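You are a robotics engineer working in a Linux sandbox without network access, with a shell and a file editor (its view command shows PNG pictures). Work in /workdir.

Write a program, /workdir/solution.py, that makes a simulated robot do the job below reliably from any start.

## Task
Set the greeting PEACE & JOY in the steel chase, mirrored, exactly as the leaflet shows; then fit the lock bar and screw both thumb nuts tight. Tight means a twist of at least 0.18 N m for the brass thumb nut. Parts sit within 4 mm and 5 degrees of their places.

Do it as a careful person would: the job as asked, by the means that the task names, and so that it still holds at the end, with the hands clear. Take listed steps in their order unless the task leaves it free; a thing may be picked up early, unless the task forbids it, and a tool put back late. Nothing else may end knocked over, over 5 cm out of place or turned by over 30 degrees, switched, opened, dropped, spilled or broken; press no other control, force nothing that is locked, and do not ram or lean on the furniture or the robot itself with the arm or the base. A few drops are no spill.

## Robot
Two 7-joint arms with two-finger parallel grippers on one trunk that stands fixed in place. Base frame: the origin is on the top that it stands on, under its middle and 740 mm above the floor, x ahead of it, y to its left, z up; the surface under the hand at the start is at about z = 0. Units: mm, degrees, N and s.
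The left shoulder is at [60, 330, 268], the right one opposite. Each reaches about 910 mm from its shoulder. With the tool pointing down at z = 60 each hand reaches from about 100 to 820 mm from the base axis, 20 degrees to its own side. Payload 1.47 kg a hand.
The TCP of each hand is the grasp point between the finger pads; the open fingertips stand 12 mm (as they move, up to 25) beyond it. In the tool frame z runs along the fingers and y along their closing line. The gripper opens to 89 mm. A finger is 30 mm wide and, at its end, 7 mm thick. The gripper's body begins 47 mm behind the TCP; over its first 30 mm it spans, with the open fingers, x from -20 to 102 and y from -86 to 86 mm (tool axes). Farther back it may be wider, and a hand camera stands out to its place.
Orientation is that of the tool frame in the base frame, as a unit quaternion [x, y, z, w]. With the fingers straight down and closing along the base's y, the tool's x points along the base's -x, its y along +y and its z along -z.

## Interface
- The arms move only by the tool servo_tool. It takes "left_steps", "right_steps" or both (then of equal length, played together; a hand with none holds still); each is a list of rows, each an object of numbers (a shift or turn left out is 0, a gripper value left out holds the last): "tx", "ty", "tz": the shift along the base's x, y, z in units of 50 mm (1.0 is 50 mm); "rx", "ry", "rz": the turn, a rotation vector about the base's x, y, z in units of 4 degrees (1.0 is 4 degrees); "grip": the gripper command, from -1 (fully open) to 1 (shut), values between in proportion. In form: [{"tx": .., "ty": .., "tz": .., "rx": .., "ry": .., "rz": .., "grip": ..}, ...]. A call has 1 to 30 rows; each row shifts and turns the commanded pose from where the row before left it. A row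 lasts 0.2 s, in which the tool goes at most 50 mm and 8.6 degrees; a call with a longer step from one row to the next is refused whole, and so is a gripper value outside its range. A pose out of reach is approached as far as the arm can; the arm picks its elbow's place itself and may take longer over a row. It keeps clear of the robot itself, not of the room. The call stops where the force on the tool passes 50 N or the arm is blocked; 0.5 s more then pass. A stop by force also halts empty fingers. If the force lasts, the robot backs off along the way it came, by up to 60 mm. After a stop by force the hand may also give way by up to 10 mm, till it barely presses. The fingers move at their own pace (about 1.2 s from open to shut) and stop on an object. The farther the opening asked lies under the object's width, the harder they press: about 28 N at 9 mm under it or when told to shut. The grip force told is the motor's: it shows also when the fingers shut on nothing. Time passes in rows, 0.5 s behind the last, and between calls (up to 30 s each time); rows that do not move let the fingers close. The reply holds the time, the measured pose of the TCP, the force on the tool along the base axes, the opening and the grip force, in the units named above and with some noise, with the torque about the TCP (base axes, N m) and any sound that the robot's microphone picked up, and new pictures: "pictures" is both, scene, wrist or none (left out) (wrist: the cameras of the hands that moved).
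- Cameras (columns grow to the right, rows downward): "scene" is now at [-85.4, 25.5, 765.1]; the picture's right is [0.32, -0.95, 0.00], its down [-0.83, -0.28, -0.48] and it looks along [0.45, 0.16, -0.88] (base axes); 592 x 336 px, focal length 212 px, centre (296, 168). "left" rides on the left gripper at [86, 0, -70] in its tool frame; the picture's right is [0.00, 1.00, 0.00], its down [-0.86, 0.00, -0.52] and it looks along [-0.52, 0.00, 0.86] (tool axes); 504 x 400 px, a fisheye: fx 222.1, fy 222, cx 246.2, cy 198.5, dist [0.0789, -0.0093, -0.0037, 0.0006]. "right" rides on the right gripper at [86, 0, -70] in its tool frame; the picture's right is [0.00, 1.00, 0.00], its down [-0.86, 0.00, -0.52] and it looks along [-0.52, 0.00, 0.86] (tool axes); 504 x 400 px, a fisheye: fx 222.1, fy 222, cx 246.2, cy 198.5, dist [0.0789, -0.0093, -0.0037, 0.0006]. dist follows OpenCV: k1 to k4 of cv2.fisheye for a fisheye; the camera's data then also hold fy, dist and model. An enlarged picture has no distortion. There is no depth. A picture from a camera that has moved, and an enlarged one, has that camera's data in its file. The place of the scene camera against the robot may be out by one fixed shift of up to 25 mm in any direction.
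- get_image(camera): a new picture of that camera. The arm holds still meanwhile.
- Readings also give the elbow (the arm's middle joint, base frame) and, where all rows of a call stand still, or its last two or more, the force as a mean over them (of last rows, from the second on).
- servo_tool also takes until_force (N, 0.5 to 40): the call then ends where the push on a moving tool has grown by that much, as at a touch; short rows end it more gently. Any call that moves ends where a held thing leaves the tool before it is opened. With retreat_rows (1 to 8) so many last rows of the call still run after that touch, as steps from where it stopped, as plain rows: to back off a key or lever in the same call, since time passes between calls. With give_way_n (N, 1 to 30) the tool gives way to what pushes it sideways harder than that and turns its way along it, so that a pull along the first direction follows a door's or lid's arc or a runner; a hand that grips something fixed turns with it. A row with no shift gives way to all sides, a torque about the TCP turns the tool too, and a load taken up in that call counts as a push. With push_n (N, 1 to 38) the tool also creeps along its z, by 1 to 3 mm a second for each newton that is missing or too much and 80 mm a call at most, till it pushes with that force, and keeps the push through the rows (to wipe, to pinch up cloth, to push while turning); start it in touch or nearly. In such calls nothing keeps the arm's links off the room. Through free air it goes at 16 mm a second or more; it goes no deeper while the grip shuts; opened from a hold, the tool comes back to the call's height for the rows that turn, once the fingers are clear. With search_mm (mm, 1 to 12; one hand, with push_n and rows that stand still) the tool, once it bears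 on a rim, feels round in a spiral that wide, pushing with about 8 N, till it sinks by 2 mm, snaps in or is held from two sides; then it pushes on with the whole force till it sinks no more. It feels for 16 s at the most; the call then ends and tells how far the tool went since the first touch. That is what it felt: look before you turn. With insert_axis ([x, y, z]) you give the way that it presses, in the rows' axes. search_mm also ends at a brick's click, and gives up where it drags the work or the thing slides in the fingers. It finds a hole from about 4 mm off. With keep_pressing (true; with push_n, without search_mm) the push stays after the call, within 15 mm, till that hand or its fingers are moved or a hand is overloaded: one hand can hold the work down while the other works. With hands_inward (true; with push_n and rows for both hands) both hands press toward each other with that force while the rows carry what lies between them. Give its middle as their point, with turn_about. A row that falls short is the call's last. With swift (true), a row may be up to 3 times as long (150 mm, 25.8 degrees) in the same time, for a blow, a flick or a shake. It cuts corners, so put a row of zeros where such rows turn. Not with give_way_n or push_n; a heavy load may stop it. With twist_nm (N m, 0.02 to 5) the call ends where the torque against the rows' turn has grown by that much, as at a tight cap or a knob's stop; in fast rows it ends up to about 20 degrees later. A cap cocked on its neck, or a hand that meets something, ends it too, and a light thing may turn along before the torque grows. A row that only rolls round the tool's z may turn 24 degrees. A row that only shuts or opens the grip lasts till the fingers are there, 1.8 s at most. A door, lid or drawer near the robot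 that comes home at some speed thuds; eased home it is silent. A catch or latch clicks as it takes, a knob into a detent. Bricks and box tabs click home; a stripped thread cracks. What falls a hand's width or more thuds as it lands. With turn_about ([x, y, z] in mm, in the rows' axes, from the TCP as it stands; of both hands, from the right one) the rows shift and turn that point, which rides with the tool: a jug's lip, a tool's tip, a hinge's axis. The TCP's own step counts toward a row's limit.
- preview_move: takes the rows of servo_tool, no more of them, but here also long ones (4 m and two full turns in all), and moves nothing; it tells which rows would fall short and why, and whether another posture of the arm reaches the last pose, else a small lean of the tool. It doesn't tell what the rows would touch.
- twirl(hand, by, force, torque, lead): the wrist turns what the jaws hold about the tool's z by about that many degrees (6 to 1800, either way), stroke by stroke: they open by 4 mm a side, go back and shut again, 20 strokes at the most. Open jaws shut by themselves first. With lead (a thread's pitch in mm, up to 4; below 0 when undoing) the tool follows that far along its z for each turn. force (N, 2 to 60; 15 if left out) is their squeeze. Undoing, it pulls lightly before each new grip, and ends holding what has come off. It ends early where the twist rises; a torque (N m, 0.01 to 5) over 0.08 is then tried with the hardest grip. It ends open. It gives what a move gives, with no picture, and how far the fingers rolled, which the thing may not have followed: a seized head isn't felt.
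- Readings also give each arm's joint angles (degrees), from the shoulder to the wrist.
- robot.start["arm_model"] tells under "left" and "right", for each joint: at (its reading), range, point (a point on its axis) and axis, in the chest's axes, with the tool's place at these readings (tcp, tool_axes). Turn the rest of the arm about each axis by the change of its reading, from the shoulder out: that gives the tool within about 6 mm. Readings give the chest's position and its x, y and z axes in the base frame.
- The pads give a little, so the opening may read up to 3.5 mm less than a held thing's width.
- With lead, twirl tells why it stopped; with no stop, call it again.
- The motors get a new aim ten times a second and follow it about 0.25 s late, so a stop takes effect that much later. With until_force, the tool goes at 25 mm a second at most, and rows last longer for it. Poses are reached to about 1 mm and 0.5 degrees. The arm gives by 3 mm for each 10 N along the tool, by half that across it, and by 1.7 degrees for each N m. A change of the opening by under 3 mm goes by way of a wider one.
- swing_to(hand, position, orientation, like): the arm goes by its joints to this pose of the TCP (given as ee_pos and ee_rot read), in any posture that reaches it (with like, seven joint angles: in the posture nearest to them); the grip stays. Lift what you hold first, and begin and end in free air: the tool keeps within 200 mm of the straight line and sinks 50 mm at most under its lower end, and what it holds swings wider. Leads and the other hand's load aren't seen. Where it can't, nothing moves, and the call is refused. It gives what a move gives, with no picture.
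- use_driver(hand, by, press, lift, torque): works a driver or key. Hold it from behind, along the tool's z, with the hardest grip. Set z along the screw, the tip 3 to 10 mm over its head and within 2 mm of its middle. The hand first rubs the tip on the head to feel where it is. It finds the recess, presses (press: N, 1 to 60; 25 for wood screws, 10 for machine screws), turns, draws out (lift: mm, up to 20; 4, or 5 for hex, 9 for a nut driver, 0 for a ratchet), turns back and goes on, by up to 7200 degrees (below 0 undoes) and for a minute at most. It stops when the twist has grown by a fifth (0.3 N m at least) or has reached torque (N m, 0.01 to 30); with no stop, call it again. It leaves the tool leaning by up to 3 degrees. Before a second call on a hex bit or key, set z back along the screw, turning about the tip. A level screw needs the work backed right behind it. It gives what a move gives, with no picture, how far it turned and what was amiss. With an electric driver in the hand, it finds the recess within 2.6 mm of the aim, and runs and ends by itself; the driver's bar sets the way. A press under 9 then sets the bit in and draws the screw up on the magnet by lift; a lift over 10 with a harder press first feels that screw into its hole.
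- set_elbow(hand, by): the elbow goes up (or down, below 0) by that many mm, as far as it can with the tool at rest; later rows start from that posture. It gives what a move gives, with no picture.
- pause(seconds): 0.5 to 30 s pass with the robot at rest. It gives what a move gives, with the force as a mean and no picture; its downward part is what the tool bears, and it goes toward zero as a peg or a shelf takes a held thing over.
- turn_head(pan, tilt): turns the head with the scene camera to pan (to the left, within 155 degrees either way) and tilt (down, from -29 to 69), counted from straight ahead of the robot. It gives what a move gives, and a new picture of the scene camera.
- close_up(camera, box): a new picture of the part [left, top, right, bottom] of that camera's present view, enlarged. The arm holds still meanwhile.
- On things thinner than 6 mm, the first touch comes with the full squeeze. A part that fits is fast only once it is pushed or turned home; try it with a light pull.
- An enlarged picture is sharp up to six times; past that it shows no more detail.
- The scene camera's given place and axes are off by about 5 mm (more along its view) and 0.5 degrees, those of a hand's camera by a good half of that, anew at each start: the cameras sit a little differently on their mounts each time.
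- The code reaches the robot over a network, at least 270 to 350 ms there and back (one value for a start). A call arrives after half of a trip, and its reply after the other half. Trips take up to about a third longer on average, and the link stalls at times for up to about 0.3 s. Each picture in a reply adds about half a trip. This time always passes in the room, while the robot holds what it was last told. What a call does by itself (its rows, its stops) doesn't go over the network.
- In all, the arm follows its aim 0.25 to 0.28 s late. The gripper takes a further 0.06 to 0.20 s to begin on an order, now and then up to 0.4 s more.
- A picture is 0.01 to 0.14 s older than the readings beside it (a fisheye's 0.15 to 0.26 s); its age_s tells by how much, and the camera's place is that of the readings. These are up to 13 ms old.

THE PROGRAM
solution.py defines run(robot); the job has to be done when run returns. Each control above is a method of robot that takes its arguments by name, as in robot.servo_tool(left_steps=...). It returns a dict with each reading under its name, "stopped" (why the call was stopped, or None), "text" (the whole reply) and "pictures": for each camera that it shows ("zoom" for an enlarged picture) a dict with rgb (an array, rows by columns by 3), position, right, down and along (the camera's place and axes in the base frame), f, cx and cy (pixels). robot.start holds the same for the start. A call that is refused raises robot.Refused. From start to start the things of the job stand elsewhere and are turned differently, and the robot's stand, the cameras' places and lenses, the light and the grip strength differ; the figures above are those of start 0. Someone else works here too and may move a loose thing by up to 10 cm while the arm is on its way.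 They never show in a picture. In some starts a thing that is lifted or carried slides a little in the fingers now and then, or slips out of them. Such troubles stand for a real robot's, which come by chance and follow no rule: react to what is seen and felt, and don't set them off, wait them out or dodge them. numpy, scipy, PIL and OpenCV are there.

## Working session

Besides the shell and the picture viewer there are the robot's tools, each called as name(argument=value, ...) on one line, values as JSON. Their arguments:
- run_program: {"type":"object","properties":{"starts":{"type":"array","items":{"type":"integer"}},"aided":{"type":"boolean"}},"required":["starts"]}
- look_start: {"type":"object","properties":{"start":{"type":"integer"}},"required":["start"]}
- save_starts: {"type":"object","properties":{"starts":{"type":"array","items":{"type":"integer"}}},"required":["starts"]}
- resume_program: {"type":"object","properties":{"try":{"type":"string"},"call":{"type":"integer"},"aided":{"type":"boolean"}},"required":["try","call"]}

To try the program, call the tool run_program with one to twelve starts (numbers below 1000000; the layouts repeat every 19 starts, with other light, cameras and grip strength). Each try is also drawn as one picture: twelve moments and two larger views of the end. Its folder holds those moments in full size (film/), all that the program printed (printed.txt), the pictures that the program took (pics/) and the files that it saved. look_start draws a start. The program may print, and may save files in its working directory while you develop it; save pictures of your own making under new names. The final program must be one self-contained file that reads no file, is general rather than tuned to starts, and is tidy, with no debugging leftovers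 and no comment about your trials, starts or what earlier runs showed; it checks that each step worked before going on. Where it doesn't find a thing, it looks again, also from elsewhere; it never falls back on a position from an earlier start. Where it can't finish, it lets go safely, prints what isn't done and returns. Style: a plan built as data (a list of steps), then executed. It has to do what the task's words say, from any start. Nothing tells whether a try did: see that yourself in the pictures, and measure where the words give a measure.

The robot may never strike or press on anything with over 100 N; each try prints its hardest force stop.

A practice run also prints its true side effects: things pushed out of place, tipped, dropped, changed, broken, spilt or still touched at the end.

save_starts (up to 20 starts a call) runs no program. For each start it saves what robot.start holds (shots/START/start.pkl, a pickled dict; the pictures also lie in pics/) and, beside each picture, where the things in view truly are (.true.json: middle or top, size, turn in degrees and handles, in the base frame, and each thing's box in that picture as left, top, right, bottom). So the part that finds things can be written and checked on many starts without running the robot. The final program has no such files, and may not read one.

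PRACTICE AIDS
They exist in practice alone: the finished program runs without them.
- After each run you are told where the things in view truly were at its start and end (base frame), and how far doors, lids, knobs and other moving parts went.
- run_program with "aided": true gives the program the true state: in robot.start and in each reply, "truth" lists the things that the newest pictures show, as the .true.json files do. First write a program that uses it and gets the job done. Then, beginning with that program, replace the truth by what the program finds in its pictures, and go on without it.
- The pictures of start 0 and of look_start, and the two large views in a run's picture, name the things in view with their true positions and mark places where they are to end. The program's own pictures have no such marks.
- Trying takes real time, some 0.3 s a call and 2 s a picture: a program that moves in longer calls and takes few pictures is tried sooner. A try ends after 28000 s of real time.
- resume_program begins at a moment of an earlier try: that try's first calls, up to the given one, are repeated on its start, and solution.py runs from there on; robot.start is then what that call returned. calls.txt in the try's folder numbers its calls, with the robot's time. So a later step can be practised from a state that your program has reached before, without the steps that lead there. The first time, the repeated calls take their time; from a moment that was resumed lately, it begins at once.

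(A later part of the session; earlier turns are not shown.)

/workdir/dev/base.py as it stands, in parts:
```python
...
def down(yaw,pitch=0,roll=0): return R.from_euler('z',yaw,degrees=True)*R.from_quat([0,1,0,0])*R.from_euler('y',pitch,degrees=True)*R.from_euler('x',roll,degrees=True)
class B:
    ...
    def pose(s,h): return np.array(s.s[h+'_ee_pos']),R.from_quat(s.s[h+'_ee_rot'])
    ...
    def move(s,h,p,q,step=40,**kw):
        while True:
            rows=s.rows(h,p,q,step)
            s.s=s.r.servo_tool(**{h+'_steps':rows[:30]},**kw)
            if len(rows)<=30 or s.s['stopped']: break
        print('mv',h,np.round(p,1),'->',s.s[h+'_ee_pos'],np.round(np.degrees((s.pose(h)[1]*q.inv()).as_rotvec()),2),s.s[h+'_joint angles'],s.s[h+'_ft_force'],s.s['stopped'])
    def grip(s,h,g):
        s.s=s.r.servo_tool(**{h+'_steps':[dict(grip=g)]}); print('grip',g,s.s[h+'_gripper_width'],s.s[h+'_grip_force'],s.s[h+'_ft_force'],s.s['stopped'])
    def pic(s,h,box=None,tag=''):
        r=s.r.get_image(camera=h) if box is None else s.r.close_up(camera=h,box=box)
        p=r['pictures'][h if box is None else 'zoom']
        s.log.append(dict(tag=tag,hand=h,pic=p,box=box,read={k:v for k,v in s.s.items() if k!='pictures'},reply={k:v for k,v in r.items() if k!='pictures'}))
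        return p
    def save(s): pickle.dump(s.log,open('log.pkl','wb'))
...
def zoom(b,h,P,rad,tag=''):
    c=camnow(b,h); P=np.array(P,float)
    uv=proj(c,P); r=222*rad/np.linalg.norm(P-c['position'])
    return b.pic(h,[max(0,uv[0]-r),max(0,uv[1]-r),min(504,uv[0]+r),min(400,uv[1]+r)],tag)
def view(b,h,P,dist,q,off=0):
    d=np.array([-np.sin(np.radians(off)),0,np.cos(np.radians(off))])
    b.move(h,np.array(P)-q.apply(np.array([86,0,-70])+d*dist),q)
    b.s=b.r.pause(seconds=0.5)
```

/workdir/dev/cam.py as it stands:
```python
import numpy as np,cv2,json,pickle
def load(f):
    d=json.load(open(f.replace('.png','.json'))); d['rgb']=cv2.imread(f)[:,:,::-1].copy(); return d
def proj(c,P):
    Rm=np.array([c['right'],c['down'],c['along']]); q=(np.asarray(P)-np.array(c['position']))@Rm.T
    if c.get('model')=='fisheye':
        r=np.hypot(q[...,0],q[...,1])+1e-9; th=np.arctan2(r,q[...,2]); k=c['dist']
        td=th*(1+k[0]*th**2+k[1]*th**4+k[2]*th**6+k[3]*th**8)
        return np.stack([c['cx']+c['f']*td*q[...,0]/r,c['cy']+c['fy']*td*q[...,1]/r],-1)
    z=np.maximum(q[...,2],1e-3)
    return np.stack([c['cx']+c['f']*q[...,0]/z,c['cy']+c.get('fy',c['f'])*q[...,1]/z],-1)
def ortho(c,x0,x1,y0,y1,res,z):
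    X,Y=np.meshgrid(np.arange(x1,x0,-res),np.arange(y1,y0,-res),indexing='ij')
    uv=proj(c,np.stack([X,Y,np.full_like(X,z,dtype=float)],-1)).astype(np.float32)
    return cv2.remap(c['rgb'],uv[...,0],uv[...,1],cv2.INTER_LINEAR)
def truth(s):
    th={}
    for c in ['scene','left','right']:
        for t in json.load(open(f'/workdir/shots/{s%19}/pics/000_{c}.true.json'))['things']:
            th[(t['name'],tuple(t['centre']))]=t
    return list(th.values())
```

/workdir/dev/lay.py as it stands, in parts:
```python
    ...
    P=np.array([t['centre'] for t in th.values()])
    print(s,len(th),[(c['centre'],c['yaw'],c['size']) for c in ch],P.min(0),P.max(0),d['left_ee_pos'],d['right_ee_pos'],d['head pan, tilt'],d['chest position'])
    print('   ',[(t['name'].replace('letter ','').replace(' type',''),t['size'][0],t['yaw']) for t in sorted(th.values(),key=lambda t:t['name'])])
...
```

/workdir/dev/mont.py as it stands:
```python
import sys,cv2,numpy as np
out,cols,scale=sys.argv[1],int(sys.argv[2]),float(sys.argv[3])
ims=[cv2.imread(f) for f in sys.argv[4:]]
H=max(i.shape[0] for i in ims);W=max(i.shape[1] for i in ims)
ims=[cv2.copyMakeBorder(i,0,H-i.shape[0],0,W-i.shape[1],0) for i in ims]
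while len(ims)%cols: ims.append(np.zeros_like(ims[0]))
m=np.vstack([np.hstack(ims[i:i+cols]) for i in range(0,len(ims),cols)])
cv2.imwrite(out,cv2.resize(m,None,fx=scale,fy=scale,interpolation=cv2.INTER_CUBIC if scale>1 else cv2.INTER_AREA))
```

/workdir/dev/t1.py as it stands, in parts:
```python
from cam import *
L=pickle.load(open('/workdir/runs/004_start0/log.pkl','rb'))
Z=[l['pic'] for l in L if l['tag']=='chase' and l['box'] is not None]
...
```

View /workdir/dev/a.png

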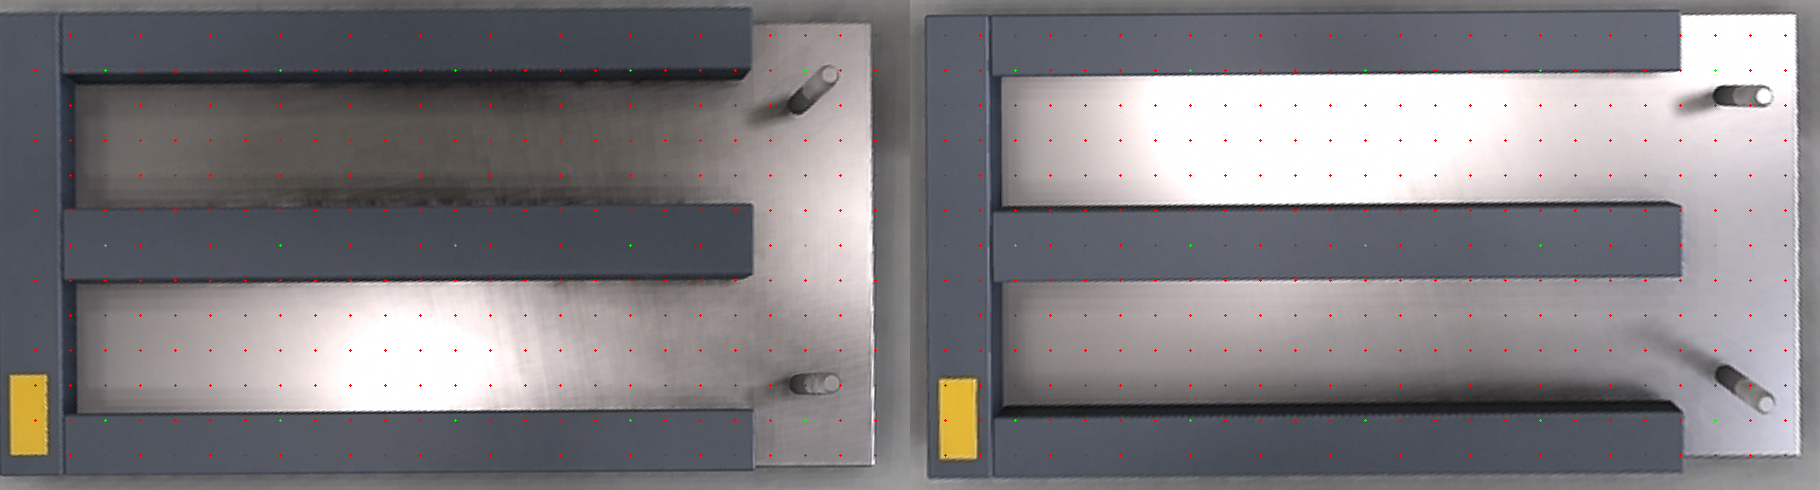

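View /workdir/dev/b.png

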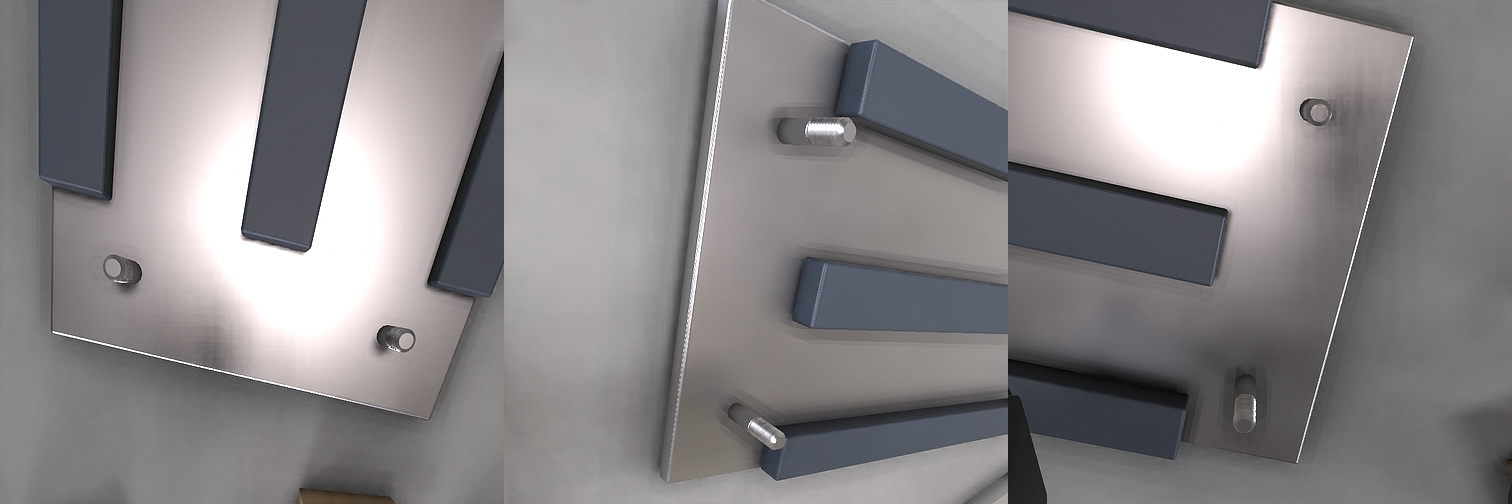

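```bash
cd /workdir/dev && cat > ba.py <<'E'
from cam import *
from scipy.spatial.transform import Rotation as R
from scipy.optimize import least_squares
from scipy.ndimage import gaussian_filter1d
L=pickle.load(open('/workdir/runs/004_start0/log.pkl','rb'))
Z=[l for l in L if l['tag']=='chase' and l['box'] is not None]
Z=[Z[i] for i in (0,1,2,3,6,7,8,9,10,11)]
names=['u0','u1','u2','u3','vo','vi','vm','zp','zr','tu0','tu1','tv0','tv1']
g0=np.array([-123,-106,86,123,64,48,10,5,16,-120,-110,-58,-36.])
def edges(g,cl):
    u0,u1,u2,u3,vo,vi,vm,zp,zr,a,b,c,d=g; E=[]
    def side(p,q,n,inner=True):
        p,q,n=np.array(p),np.array(q),np.array(n)
        vis=(cl[:2]-np.round(p/1e9+p0s[len(seen)]))@n>0 if p0s else False
        seen.append(p)
        if vis and not inner: return
        z=zp if vis else zr
        E.append(([*p,z],[*q,z],n,1,0.4 if vis else 1))
    seen=[]
    for s in(1,-1):
        side((u1,s*vi),(u2,s*vi),(0,-s)); side((u1,s*vm),(u2,s*vm),(0,s)); side((u1,s*vm),(u1,s*vi),(1,0)); side((u2,s*vi),(u2,s*vo),(1,0))
        side((u0,s*vo),(u2,s*vo),(0,s),False)
    side((u2,-vm),(u2,vm),(1,0)); side((u0,-vo),(u0,vo),(-1,0),False)
    E+= [([a,c,zr],[a,d,zr],(-1,0),-1,1),([b,c,zr],[b,d,zr],(1,0),-1,1),([a,c,zr],[b,c,zr],(0,-1),-1,1),([a,d,zr],[b,d,zr],(0,1),-1,1)]
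    if cl[0]<120: E.append(([u3,-vo,zp],[u3,vo,zp],(1,0),-1,.5))
    if not p0s: p0s.extend(seen)
    return E
p0s=[]; edges(g0,np.zeros(3))
def pts(g,cl,ns=None):
    E=edges(g,cl)
    ns=ns or [max(4,int(np.linalg.norm(np.subtract(e[0],e[1]))/4)) for e in E]
    P=np.vstack([np.linspace(e[0],e[1],n+2)[1:-1] for e,n in zip(E,ns)])
    N=np.vstack([np.tile([*e[2],0],(n,1)) for e,n in zip(E,ns)]); pol=np.hstack([[e[3]]*n for e,n in zip(E,ns)]); w=np.hstack([[e[4]]*n for e,n in zip(E,ns)])
    return P,N,pol,w,ns
def W(pose,P): return R.from_euler('z',pose[2],degrees=True).apply(P)+[pose[0],pose[1],0]
RC=np.array([[0,1,0],[-.8562,0,-.5167],[-.5167,0,.8562]])
def cam(l,d,mode):
    c=dict(l['pic']); M=np.array([c['right'],c['down'],c['along']]); p=c['position']
    if mode=='ee':
        q=R.from_quat(l['read']['right_ee_rot']); p=np.array(l['read']['right_ee_pos'])+q.apply([86,0,-70]); M=q.apply(RC)
    c['position']=p+(RC@d[:3])@M; M=R.from_rotvec(np.radians(d[3:])).as_matrix().T@M
    c['right'],c['down'],c['along']=M; return c
def search(c,Pw,Nw,pol,rng):
    uv=proj(c,Pw); T=np.cross(Nw,[0,0,1]); t=proj(c,Pw+T*.5)-uv; t/=np.linalg.norm(t,axis=1)[:,None]; n=t[:,::-1]*[1,-1]
    n*=np.sign(((proj(c,Pw+Nw*.5)-uv)*n).sum(1))[:,None]
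    s=np.arange(-rng-2,rng+2.01,.25); G=c['rgb'][:,:,0].astype(np.float32)
    pr=0
    for k in(-1,0,1):
        Q=(uv[:,None]+s[None,:,None]*n[:,None]+k*t[:,None]).astype(np.float32)
        pr=pr+cv2.remap(G,Q[...,0],Q[...,1],1,borderValue=np.nan)/3
    d=gaussian_filter1d(pr,3,axis=1,order=1)*pol[:,None]*4; ok=np.isfinite(d).all(1); d=np.nan_to_num(d)
    i=d[:,8:-8].argmax(1)+8; k=np.arange(len(i)); a,b,e=d[k,i-1],d[k,i],d[k,i+1]
    off=s[i]+.25*np.clip(.5*(a-e)/(a-2*b+e-1e-9),-1,1)
    return uv+off[:,None]*n,n,ok&(b>5)
def solve(mode,free,x=None):
    nv=len(Z)
    if x is None: x=np.r_[g0,274,219,-103,np.zeros(6+6*nv)]
    cls=[R.from_euler('z',103,degrees=True).apply(l['pic']['position']-[274,219,0]) for l in Z]
    for rng in (16,10,5,3,2) if not free else (4,2,2):
        obs=[]
        for i,l in enumerate(Z):
            P,N,pol,w,ns=pts(x[:13],cls[i]); c=cam(l,x[16:22]+x[22+6*i:28+6*i],mode)
            obs.append((*search(c,W(x[13:16],P),W([0,0,x[15]],N),pol,rng),w,ns))
        def res(y,split=False):
            y=np.r_[y,np.zeros(len(x)-len(y))]; r=[]
            for i,l in enumerate(Z):
                m,n,ok,w,ns=obs[i]; c=cam(l,y[16:22]+y[22+6*i:28+6*i],mode)
                r.append((((proj(c,W(y[13:16],pts(y[:13],cls[i],ns)[0]))-m)*n).sum(1)*w)[ok])
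            if split: return r
            return np.r_[np.hstack(r),(y[:13]-g0)*(.02 if rng<12 else 3),(y[0]+y[3])*10,y[22:]*np.tile([.3,.3,.3,2,2,2],nv)]
        s=least_squares(res,x if free else x[:22],loss='soft_l1',f_scale=.4,max_nfev=12); x[:len(s.x)]=s.x
    print(mode,free,'med',[round(float(np.median(abs(r))),2) for r in res(x,True)])
    print(dict(zip(names,np.round(x[:13],2).tolist())),x[13:16].round(2),x[16:22].round(2))
    if free: print(x[22:].reshape(-1,6).round(2))
    return x
np.set_printoptions(suppress=True,linewidth=200)
if __name__=='__main__':
    x=solve('cam',0); np.save('ba_x.npy',x); solve('cam',1,x.copy()); solve('ee',0,x.copy())
E
time python3 ba.py
```

```text
cam 0 med [0.14, 0.09, 0.1, 0.06, 0.15, 0.15, 0.14, 0.14, 0.13, 0.12]
{'u0': -122.92, 'u1': -105.19, 'u2': 86.1, 'u3': 122.92, 'vo': 64.07, 'vi': 47.03, 'vm': 9.97, 'zp': 8.57, 'zr': 17.73, 'tu0': -119.1, 'tu1': -109.09, 'tv0': -58.33, 'tv1': -36.28} [ 275.08  220.03 -102.58] [-0.71 -2.99  2.68  0.02  0.1   0.02]
cam 1 med [0.04, 0.07, 0.06, 0.05, 0.08, 0.09, 0.12, 0.06, 0.09, 0.07]
{'u0': -123.2, 'u1': -105.32, 'u2': 86.53, 'u3': 123.2, 'vo': 64.34, 'vi': 47.12, 'vm': 10.04, 'zp': 7.2, 'zr': 15.97, 'tu0': -119.38, 'tu1': -109.31, 'tv0': -58.6, 'tv1': -36.43} [ 275.08  219.93 -102.64] [-0.74 -3.01  3.58  0.05  0.06  0.09]
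[[-1.01  0.09 -0.16  0.11 -0.02 -0.06]
 [ 1.02 -0.07  0.31 -0.19 -0.02 -0.03]
 [-0.1   0.45 -0.07  0.02 -0.04  0.  ]
 [ 0.19  0.14 -0.1  -0.02 -0.02 -0.04]
 [ 0.46  0.03 -0.28 -0.03  0.02 -0.04]
 [ 0.49 -0.85  0.41 -0.08  0.32  0.15]
 [-0.08  0.01  0.15 -0.09 -0.09  0.01]
 [-0.11 -0.16  0.08  0.04 -0.07  0.03]
 [-0.83 -0.26 -0.23  0.2   0.23  0.05]
 [-0.1   0.56 -0.09  0.06 -0.09 -0.06]]
ee 0 med [0.13, 0.09, 0.16, 0.18, 0.11, 0.18, 0.19, 0.24, 0.05, 0.11]
{'u0': -122.98, 'u1': -105.02, 'u2': 86.24, 'u3': 122.98, 'vo': 64.14, 'vi': 47.1, 'vm': 9.99, 'zp': 8.43, 'zr': 17.51, 'tu0': -118.93, 'tu1': -109.01, 'tv0': -58.4, 'tv1': -36.32} [ 273.81  219.26 -102.45] [-0.41 -3.37  2.68 -0.    0.22 -0.02]
real	0m15.981s
user	0m22.914s
sys	0m0.195s
```

```bash
cd /workdir/dev && cat > t2.py <<'E'
from cam import *
from scipy.spatial.transform import Rotation as R
np.set_printoptions(suppress=True,linewidth=200)
L=pickle.load(open('/workdir/runs/004_start0/log.pkl','rb'))
for l in L:
    if l['box'] is None: continue
    h=l['hand'];q=R.from_quat(l['read'][h+'_ee_rot']);c=l['pic']
    RC=np.array([[0,1,0],[-.8562,0,-.5167],[-.5167,0,.8562]]); M=np.array([c['right'],c['down'],c['along']]); qc=R.from_matrix(M.T@RC)
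    print(h[0],l['tag'],np.round(l['read'][h+'_ee_pos']),np.round(c['position']-np.array(l['read'][h+'_ee_pos'])-qc.apply([86,0,-70]),2),np.degrees((qc*q.inv()).as_rotvec()).round(2))
for s in range(8):
  d=pickle.load(open(f'/workdir/shots/{s}/start.pkl','rb'))
  print(s,[np.round(d['pictures'][h]['position']-np.array(d[h+'_ee_pos'])-R.from_quat(d[h+'_ee_rot']).apply([86,0,-70]),2).tolist() for h in('left','right')],d['left_ee_rot'],d['right_ee_rot'],d['left_joint angles'])
E
python3 t2.py
```

```text
r chase [273. 156. 198.] [ 1.36  1.02 -0.13] [ 0.02  0.03 -0.05]
r chase [315. 219. 196.] [0.95 0.62 0.24] [ 0.1  -0.07  0.02]
r chase [233. 219. 196.] [ 1.37  0.32 -0.34] [-0.02 -0.01 -0.06]
r chase [232. 234. 188.] [ 1.54  0.7  -0.02] [-0.01 -0.01  0.05]
r chase [232. 234. 188.] [ 1.53  0.7  -0.01] [-0.01 -0.01  0.05]
r chase [232. 234. 188.] [ 1.53  0.7  -0.01] [-0.01 -0.01  0.05]
r chase [247. 253. 190.] [ 1.2   0.98 -0.15] [ 0.11 -0.06 -0.1 ]
r chase [255. 127. 168.] [1.45 0.61 0.12] [0.07 0.06 0.01]
r chase [251.  36. 119.] [0.98 0.93 0.22] [0.03 0.01 0.01]
r chase [296.  73.  80.] [ 0.96  0.68 -0.3 ] [ 0.11 -0.   -0.02]
r chase [230. 121.  84.] [1.39 0.89 0.33] [0.04 0.08 0.01]
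r chase [289. 236. 135.] [1.25 1.12 0.02] [ 0.01 -0.05 -0.05]
r & [359.  -4. 156.] [ 1.    0.93 -0.11] [-0.01 -0.07 -0.04]
r spacer [414. -24. 149.] [0.87 0.44 0.07] [ 0.07  0.01 -0.03]
r tree [ 433. -102.  152.] [ 0.85  0.64 -0.04] [-0.03 -0.01 -0.01]
r E [ 340. -122.  154.] [0.82 0.58 0.01] [-0.02  0.06 -0.05]
r C [516.  30. 153.] [0.91 0.76 0.34] [0.13 0.01 0.01]
r nut [523. 158. 110.] [0.77 0.45 0.14] [ 0.11 -0.01 -0.03]
r nut [451. 161.  79.] [1.15 0.67 0.03] [ 0.01  0.04 -0.04]
r nut [467. 133.  85.] [0.78 0.61 0.2 ] [ 0.1   0.   -0.06]
r O [258.  23. 153.] [ 0.88  0.44 -0.21] [ 0.02 -0.06 -0.01]
r star [231. -50. 155.] [0.89 0.26 0.21] [0.02 0.04 0.01]
r finger [352.   0. 199.] [0.98 0.57 0.09] [ 0.04 -0.06 -0.  ]
r finger [352.   0. 199.] [1.   0.72 0.23] [0.03 0.03 0.04]
r finger [352.   0. 199.] [1.01 0.72 0.13] [0.03 0.03 0.05]
r finger [351.   0. 199.] [1.11 0.72 0.23] [0.03 0.03 0.05]
r finger [351.   0. 199.] [1.11 0.62 0.13] [0.02 0.03 0.05]
r finger [351.   0. 199.] [1.11 0.62 0.23] [0.02 0.03 0.05]
l A [431. 486. 151.] [-0.09 -0.05 -0.29] [ 0.05 -0.01 -0.01]
l J [354. 463. 154.] [ 0.01 -0.16 -0.88] [ 0.04 -0.01 -0.  ]
l P [362. 411. 153.] [-0.58 -0.05 -0.78] [ 0.04 -0.02 -0.  ]
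l bar [510. 317. 142.] [ 0.03  0.   -0.57] [ 0.03 -0.02 -0.02]
l bar [444. 316.  88.] [-0.41  0.17 -0.47] [ 0.04 -0.02  0.01]
l Y [264. 407. 148.] [-0.16 -0.19 -0.64] [ 0.03  0.01 -0.04]
0 [[0.0, 0.0, -0.5], [0.9, 0.4, 0.2]] [0.0, 1.0, 0.0, 0.0] [0.0, 1.0, 0.0, 0.0] [-47.7, -23.9, 9.6, 120.1, 3.9, 83.5, 140.7]
1 [[-0.4, -0.2, -0.8], [-1.6, 0.5, -0.2]] [0.0, 1.0, 0.0, 0.0] [0.0, 1.0, 0.0, 0.0] [-36.5, -21.5, 2.5, 118.5, 0.9, 83.0, 145.7]
2 [[-0.4, 0.0, -0.6], [1.2, -0.2, 0.0]] [0.0, 1.0, 0.0, 0.0] [0.0, 1.0, 0.0, 0.0] [-40.0, -20.0, 20.6, 132.9, 7.6, 66.1, 156.4]
3 [[-0.3, 0.0, -0.5], [-0.7, -1.1, 0.0]] [0.0, 1.0, 0.0, 0.0] [0.0, 1.0, 0.0, 0.0] [-53.6, -22.4, 14.6, 118.5, 5.6, 83.3, 139.3]
4 [[0.1, 0.1, -0.7], [-1.6, 1.0, -0.1]] [0.0, 1.0, 0.0, 0.0] [0.0, 1.0, 0.0, 0.0] [-36.7, -23.6, 9.2, 127.0, 3.8, 76.4, 150.9]
5 [[0.2, 0.2, -0.6], [0.3, 1.5, 0.1]] [0.0, 1.0, 0.0, 0.0] [0.0, 1.0, 0.0, 0.0] [-84.1, -36.9, -3.6, 140.9, -2.3, 76.0, 93.5]
6 [[-0.1, -0.4, -0.6], [0.9, 0.0, 0.0]] [0.0, 1.0, 0.0, 0.0] [0.0, 1.0, 0.0, 0.0] [-45.2, -30.3, 14.1, 124.3, 7.1, 85.3, 146.5]
7 [[-0.5, 0.0, -0.3], [-0.5, -1.3, 0.2]] [0.0, 1.0, 0.0, 0.0] [0.0, 1.0, 0.0, 0.0] [-45.1, -15.2, 23.1, 124.9, 6.3, 69.3, 155.0]
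```

```bash
cd /workdir/dev
cat > t3.py <<'E'
from ba import *
x=np.load('ba_x.npy'); d=x[16:22].copy(); d[2]+=0.65
def C(l): return cam(l,d if l['hand']=='right' else np.zeros(6),'cam')
def ray(c,uv):
    r=np.array([(uv[0]-c['cx'])/c['f'],(uv[1]-c['cy'])/c['f'],1])@np.array([c['right'],c['down'],c['along']]); return r/np.linalg.norm(r)
def tri(obs):
    A=0;b=0
    for c,uv in obs:
        r=ray(c,uv);M=np.eye(3)-np.outer(r,r);A=A+M;b=b+M@c['position']
    P=np.linalg.solve(A,b); print('  err',[np.round(proj(c,P)-uv,1).tolist() for c,uv in obs]); return P
loc=lambda P:R.from_euler('z',-x[15],degrees=True).apply(P-[x[13],x[14],0]).round(2)
if __name__=='__main__':
  c8,c9,c10=[C(Z[i]) for i in(6,7,8)]
  print(loc(tri([(c8,(115,268)),(c9,(849-504,131.5)),(c10,(1246-1008,424))])))
  print(loc(tri([(c8,(406,340.5)),(c9,(780-504,441.5)),(c10,(1320.5-1008,111.5))])))
  N=[l for l in L if l['tag']=='nut']
  P=tri([(C(N[0]),(327,238)),(C(N[1]),(335,267)),(C(N[2]),(371,259))]); print(P)
  ims=[ortho(C(n),P[0]-20,P[0]+20,P[1]-20,P[1]+20,.1,P[2]) for n in N]
  for o in ims:
    for r in(30,120,130): cv2.circle(o,(200,200),r,(255,0,0))
  F=[l for l in L if l['tag']=='finger']
  cv2.imwrite('a.png',np.vstack([np.hstack(ims),np.hstack([cv2.resize(F[i]['pic']['rgb'][110:310,150:350],(400,400)) for i in(2,3,5)])])[:,:,::-1])
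  B=[l for l in L if l['tag']=='bar']
  o=ortho(C(B[0]),423-30,423+30,318-70,318+70,.125,12); cv2.imwrite('b.png',o[:,:,::-1])
E
python3 t3.py; python3 mont.py a.png 1 1 a.png b.png
```

```text
  err [[-1.3, 1.1], [-1.2, 2.4], [-1.6, 0.6]]
[101.81 -39.83  31.67]
  err [[-0.4, 0.4], [-0.9, 1.6], [-2.1, 1.5]]
[101.56  40.21  31.52]
  err [[0.9, 0.4], [-1.1, -1.6], [0.4, 1.1]]
[434.71976438 166.37211141  23.90117222]
```

View /workdir/dev/a.png

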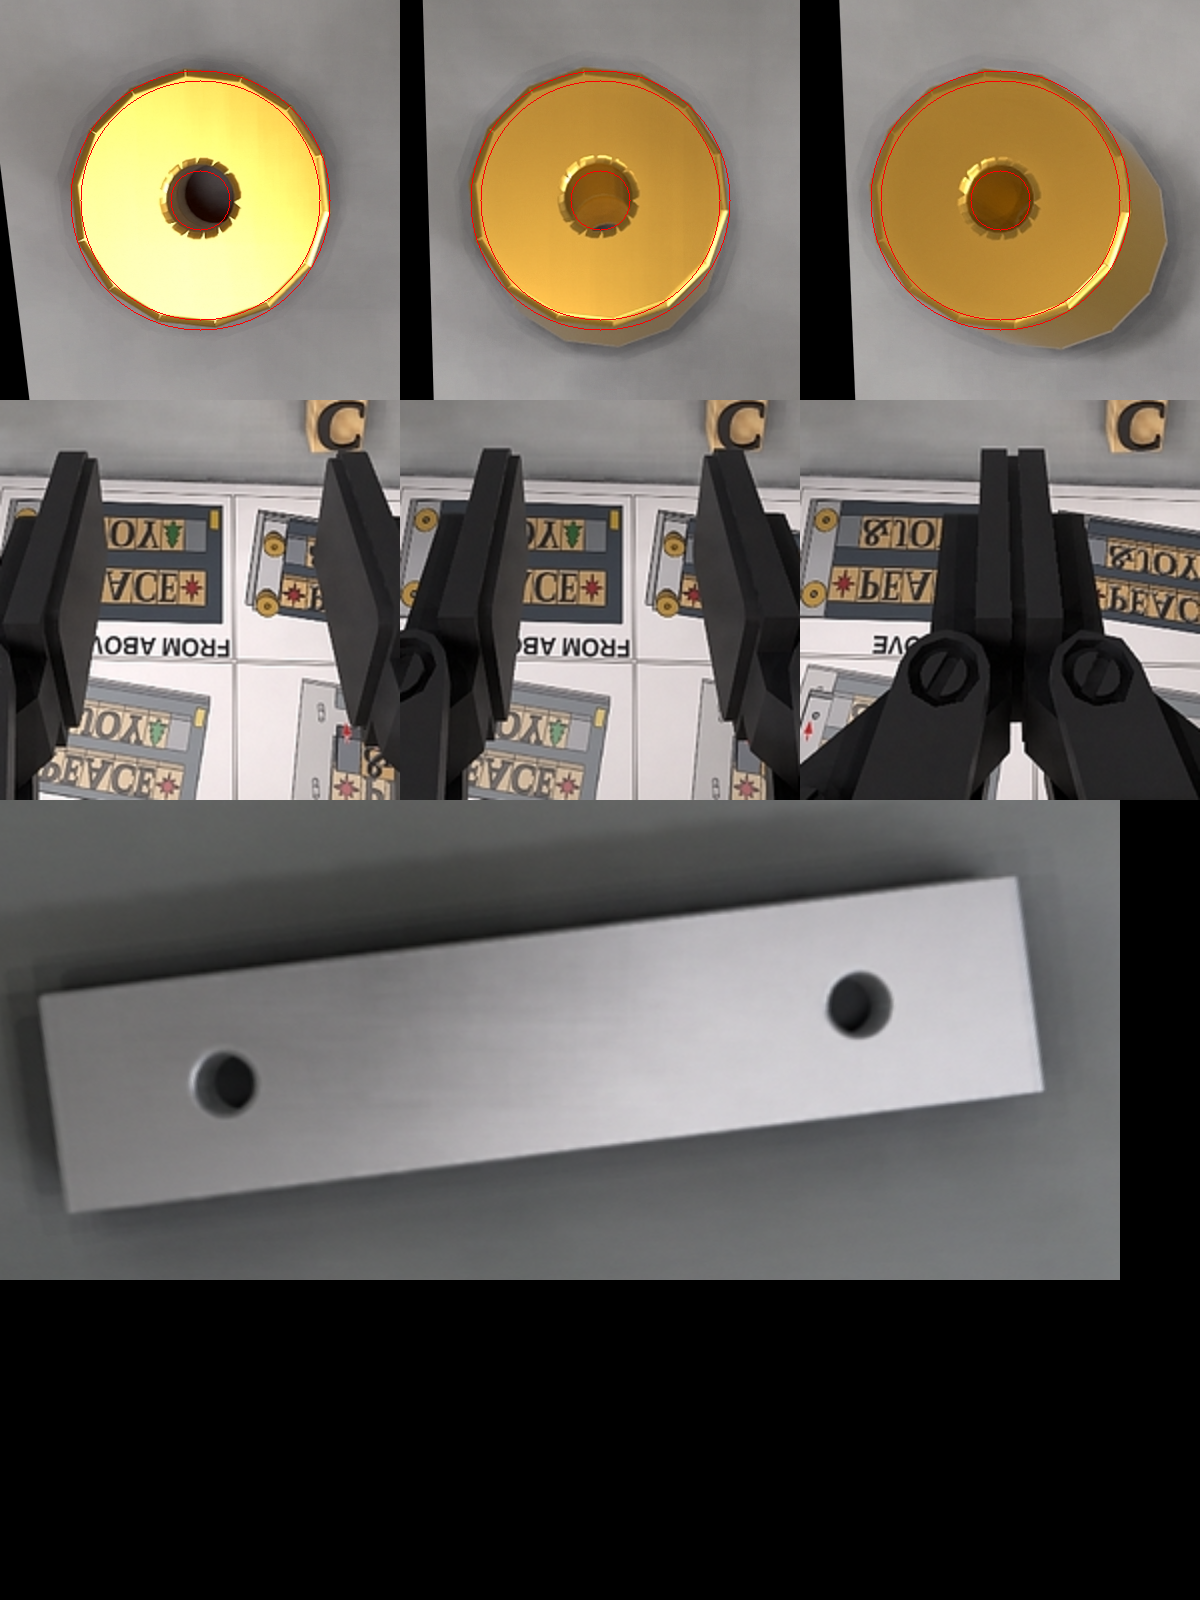

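```bash
cd /workdir
cat > dev/kin.py <<'E'
def rodrigues(axis, angle):
    x, y, z = axis
    k = np.array([[0, -z, y], [z, 0, -x], [-y, x, 0]])
    return np.eye(3) + np.sin(angle) * k + (1 - np.cos(angle)) * (k @ k)
class Kin:
    def __init__(s, start, h):
        m=start['arm_model'][h]; c=np.array(start['chest position'])
        s.at=np.array(m['at']); s.lim=np.array(m['range']); s.pts=np.array(m['point'])+c; s.ax=np.array(m['axis']); s.ax/=np.linalg.norm(s.ax,axis=1)[:,None]
        s.tcp=np.array(m['tcp'])+c; s.R0=R.from_matrix(np.array(m['tool_axes']).T).as_matrix()
    def fk(s,q):
        M=np.eye(3); t=np.zeros(3); P=[];A=[]
        for p,a,d in zip(s.pts,s.ax,np.radians(q-s.at)):
            P.append(M@p+t);A.append(M@a); M=M@rodrigues(a,d); t=P[-1]-M@p
        return M@s.tcp+t,M@s.R0,np.array(P),np.array(A)
    def ik(s,p,M,q,n=60):
        q=np.array(q,float)
        for i in range(n):
            t,Rm,P,A=s.fk(q); e=np.r_[(p-t)/300,R.from_matrix(M@Rm.T).as_rotvec()]
            J=np.vstack([np.cross(A,t-P).T/300,A.T]); Ji=J.T@np.linalg.inv(J@J.T+1e-4*np.eye(6))
            g=np.zeros(7); g[2]=-np.radians(q[2])*.5*(i<n-10)
            d=Ji@e+g-Ji@(J@g); d*=min(1,.3/np.abs(d).max())
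            q=np.clip(q+np.degrees(d),s.lim[:,0],s.lim[:,1])
        return q,np.linalg.norm(e)
E
cat dev/base.py dev/kin.py > solution.py; cat >> solution.py <<'E'
def run(robot):
    b=B(robot); K={h:Kin(robot.start,h) for h in('left','right')}
    def swing(h,p,q,seed=None):
        j,e=K[h].ik(np.array(p),q.as_matrix(),seed or b.s[h+'_joint angles'])
        t=b.s['time']
        try: b.s=robot.swing_to(hand=h,position=list(map(float,p)),orientation=q.as_quat().tolist(),like=j.tolist())
        except robot.Refused as x: print('REF',x)
        print('swing',h,p,j.round(),round(e,3),b.s[h+'_joint angles'],b.s[h+'_ee_pos'],b.s['stopped'],round(b.s['time']-t,1))
    def szoom(P,rad,tag):
        c=robot.start['pictures']['scene']; uv=proj(c,P); r=c['f']*rad/np.linalg.norm(P-c['position'])
        b.pic('scene',[uv[0]-r,uv[1]-r,uv[0]+r,uv[1]+r],tag)
    def touch(h,n=12):
        b.s=robot.servo_tool(**{h+'_steps':[dict(tz=-1/50)]*n},until_force=3); print('touch',b.s[h+'_ee_pos'],b.s[h+'_ft_force'],b.s[h+'_gripper_width'],b.s['stopped'])
    h='right'
    for g,z in((-1,20),(-.5,27),(-.1,30),(.2,32),(.5,32),(.97,32)):
        b.move(h,[360,-0+200,60],down(0)) if g==-1 else None
        b.move(h,[385,215,40],down(-90)); b.grip(h,g); b.move(h,[385,215,z],down(-90)) if g>-1 else None
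        if g>-1: touch(h)
    b.move(h,[385,215,70],down(-90))
    C=np.array([273.8,219.2,0]); a=np.radians(-102.5); u=np.array([np.cos(a),np.sin(a),0]); v=np.array([-u[1],u[0],0]); Z=np.array([0,0,1])
    b.move(h,C+70*Z,down(-102.5)); b.move(h,C+49*Z,down(-102.5)); touch(h); b.move(h,C+60*Z,down(-102.5))
    b.move(h,C+28.5*v+60*Z,down(-102.5)); b.move(h,C+28.5*v+39*Z,down(-102.5)); touch(h); b.move(h,C+28.5*v+100*Z,down(-102.5))
    b.grip(h,0)
    b.move(h,[433.7,165.6,100],down(0)); b.move(h,[433.7,165.6,60],down(0)); b.move(h,[433.7,165.6,38],down(0)); b.grip(h,1)
    b.move(h,[433.7,165.6,200],down(0)); b.pic(h,[190,170,300,280],'held')
    cp=robot.start['pictures']['scene']['position']; P=np.array([300,100,250.]); w=(P-cp)/np.linalg.norm(P-cp)
    z=np.cross(w,[0,1,0]); z/=np.linalg.norm(z); z=np.cross(z,w); z*=np.sign(z[1]); 
    for k,x in enumerate([np.cross(z,w),-w]):
        q=R.from_matrix(np.array([x,np.cross(z,x),z]).T); swing(h,P,q)
        szoom(P-z*90,110,'hand'); szoom(P,50,'hand')
    swing(h,[433.7,165.6,200],down(0),[45,20,0,90,0,70,-130])
    b.move(h,[433.7,165.6,44],down(0)); touch(h); b.grip(h,-.1); b.move(h,[433.7,165.6,200],down(0))
    swing(h,P,q); szoom(P-z*90,110,'hand'); szoom(P,50,'hand')
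    swing(h,[350,0,200],down(0),[45,20,0,90,0,70,-130])
    for k in range(2):
        T=[t for t in robot.get_image(camera=h)['truth'] if 'amper' in t['name']][0]; P=np.array(T['centre'])+[0,0,11]
        view(b,h,P,200,down(0),0)
    zoom(b,h,P,28,'&')
    view(b,h,P,150,down(0,20),30); zoom(b,h,P,28,'&2')
    swing(h,[350,-200,300],down(0),[45,20,0,90,0,70,-130])
    szoom(np.array([560,100,120]),260,'leaf'); szoom(np.array([330,-350,50]),260,'kit')
    robot.get_image(camera=h)
    b.save()
E
```

```text
(no output)
```

run_program(starts=[0], aided=true)

```text
start 0: the program ran to its end; ended at 109 s after 68 calls; force stops 0; side effects: none; picture: runs/005_start0/film.png
truly, at the start (base frame, mm): steel type chase middle [274.0, 219.0, 16.0], turned -103.0 degrees; red star type middle [145.0, -51.0, 12.0], turned -89.0 degrees; letter e type middle [201.0, 441.0, 12.0], turned -65.0 degrees; letter c type middle [443.0, 72.0, 12.0], turned -87.0 degrees; letter a type middle [345.0, 487.0, 12.0], turned -87.0 degrees; letter e type middle [266.0, -80.0, 12.0], turned -91.0 degrees; letter p type middle [279.0, 410.0, 12.0], turned -136.0 degrees; red star type middle [539.0, 364.0, 12.0], turned -92.0 degrees; grey spacer middle [364.0, 398.0, 10.0], turned -91.0 degrees; green tree type middle [358.0, -60.0, 12.0], turned -52.0 degrees; letter y type middle [145.0, 384.0, 12.0], turned -84.0 degrees; letter o type middle [172.0, 24.0, 12.0], turned -65.0 degrees; letter j type middle [267.0, 462.0, 12.0], turned -82.0 degrees; ampersand type middle [282.0, 40.0, 12.0], turned -96.0 degrees; grey spacer middle [339.0, 19.0, 10.0], turned -76.0 degrees; alloy lock bar middle [423.0, 318.0, 6.0], turned 7.0 degrees
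truly, at the end (base frame, mm): steel type chase middle [274.0, 219.0, 16.0], turned -103.0 degrees; red star type middle [145.0, -51.0, 12.0], turned -89.0 degrees; letter e type middle [201.0, 441.0, 12.0], turned -65.0 degrees; letter c type middle [443.0, 72.0, 12.0], turned -87.0 degrees; letter a type middle [345.0, 487.0, 12.0], turned -87.0 degrees; letter e type middle [266.0, -80.0, 12.0], turned -91.0 degrees; letter p type middle [279.0, 410.0, 12.0], turned -136.0 degrees; red star type middle [539.0, 364.0, 12.0], turned -92.0 degrees; grey spacer middle [364.0, 398.0, 10.0], turned -91.0 degrees; green tree type middle [358.0, -60.0, 12.0], turned -52.0 degrees; letter y type middle [145.0, 384.0, 12.0], turned -84.0 degrees; letter o type middle [172.0, 24.0, 12.0], turned -65.0 degrees; letter j type middle [267.0, 462.0, 12.0], turned -82.0 degrees; ampersand type middle [282.0, 40.0, 12.0], turned -96.0 degrees; grey spacer middle [339.0, 19.0, 10.0], turned -76.0 degrees; alloy lock bar middle [423.0, 318.0, 6.0], turned 7.0 degrees
 165.6 100. ] -> [432.8, 166.3, 98.6] [ 0.11 -0.23  0.11] [46.8, 36.8, 8.1, 87.4, -5.9, 56.0, -123.5] [-0.7, 0.2, 0.5] None
mv right [433.7 165.6  60. ] -> [433.1, 165.5, 60.6] [-0.46  0.   -0.11] [46.8, 40.3, 8.0, 88.1, -6.8, 52.4, -122.8] [0.2, 0.2, -0.5] None
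mv right [433.7 165.6  38. ] -> [433.5, 166.6, 35.4] [ 0.    0.23 -0.11] [48.1, 42.6, 6.2, 88.5, -5.3, 49.2, -123.7] [0.0, -0.2, -0.6] None
grip 1 25.7 27.5 [-0.4, 0.0, -0.5] None
mv right [433.7 165.6 200. ] -> [432.8, 165.8, 199.9] [ 0.23  0.   -0.11] [46.4, 31.1, 9.0, 79.4, -4.8, 69.7, -124.2] [0.8, 0.1, -1.0] None
REF it found no way there; nothing moved
swing right [300. 100. 250.] [  39.    1.   -1.  151.  123.   80. -175.] 1.895 [46.4, 31.1, 9.0, 79.4, -4.8, 69.7, -124.2] [432.8, 165.8, 199.9] None 0.0
swing right [300. 100. 250.] [  38.    1.   -1.  151.  123.   79. -175.] 0.317 [-51.3, -36.5, 89.7, 154.4, 141.0, 105.0, -173.6] [299.8, 100.1, 249.4] None 5.7
swing right [433.7, 165.6, 200] [  53.   31.    0.   79.   -0.   70. -127.] 0.0 [52.5, 31.2, 0.7, 78.8, -0.4, 69.9, -126.9] [434.1, 166.3, 200.8] None 5.1
mv right [433.7 165.6  44. ] -> [434.1, 165.9, 43.5] [0.11 0.   0.11] [52.7, 41.5, 0.3, 88.8, -0.2, 49.7, -127.0] [0.3, 0.1, -0.6] None
touch [434.2, 165.5, 35.3] [-0.1, 0.7, 1.5] 25.7 stopped in row 12 (right hand): the force on the tool changed by as much as was asked; the commanded pose now lies on the row's line, as far along as the tool got
grip -0.1 48.8 0.2 [-0.1, -0.1, -1.2] None
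mv right [433.7 165.6 200. ] -> [435.8, 165.2, 198.7] [-0.34  0.11 -0.34] [51.0, 31.7, 2.5, 78.3, -1.5, 70.4, -125.9] [1.4, -0.2, 0.8] None
swing right [300. 100. 250.] [  38.    1.   -1.  151.  123.   79. -175.] 0.317 [128.5, 34.3, -90.2, 154.2, 139.6, 103.8, -175.1] [299.6, 100.0, 249.4] None 3.8
swing right [350, 0, 200] [  49.   -4.    0.  126.   -0.   58. -131.] 0.0 [58.5, -3.9, -9.7, 126.1, -0.4, 57.8, -131.1] [350.2, 0.4, 199.8] None 4.7
mv right [368.  40. 153.] -> [369.2, 38.5, 153.4] [-0.23  0.    0.  ] [58.6, 7.3, -8.7, 121.1, 1.2, 51.8, -130.8] [0.6, 0.3, -0.2] None
mv right [368.  40. 153.] -> [367.3, 40.0, 153.4] [-0.23  0.    0.  ] [58.7, 7.3, -8.6, 121.1, 1.2, 51.9, -130.5] [-0.7, 0.4, 0.0] None
mv right [312.8  40.   75.5] -> [312.8, 40.4, 75.3] [ 0.23 -0.3  -0.04] [53.4, 18.1, -4.4, 119.8, 19.5, 56.9, -143.8] [0.6, 0.4, 0.7] None
swing right [350, -200, 300] [  24.  -32.   -0.  134.   -0.   78. -156.] 0.0 [25.3, -31.9, -1.2, 134.2, -0.2, 77.6, -155.8] [349.7, -200.4, 300.7] None 2.5
```

```bash
cd /workdir && grep -E "touch" runs/005_start0/printed.txt | cut -c1-90; cd runs/005_start0; python3 ../../dev/mont.py /workdir/dev/a.png 4 0.8 pics/*zoom.png $(ls pics/*right.png | tail -1)
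```

```text
touch [385.9, 214.5, 29.2] [0.2, 0.1, 0.2] 66.9 stopped in row 4 (right hand): the force o
touch [385.2, 215.0, 23.2] [-0.8, 0.1, 0.4] 48.8 stopped in row 10 (right hand): the force
touch [384.9, 215.6, 24.6] [-0.6, -0.5, 0.7] 35.9 stopped in row 12 (right hand): the forc
touch [385.3, 215.2, 25.4] [0.4, 0.1, 0.0] 22.0 stopped in row 10 (right hand): the force 
touch [385.4, 215.8, 24.2] [-0.3, -0.2, 0.3] 0.0 stopped in row 10 (right hand): the force
touch [271.4, 219.1, 42.4] [-0.3, 0.1, 0.9] 0.0 stopped in row 8 (right hand): the force o
touch [301.2, 211.7, 32.6] [-0.2, 0.6, 1.1] 0.0 stopped in row 9 (right hand): the force o
touch [434.2, 165.5, 35.3] [-0.1, 0.7, 1.5] 25.7 stopped in row 12 (right hand): the force
```

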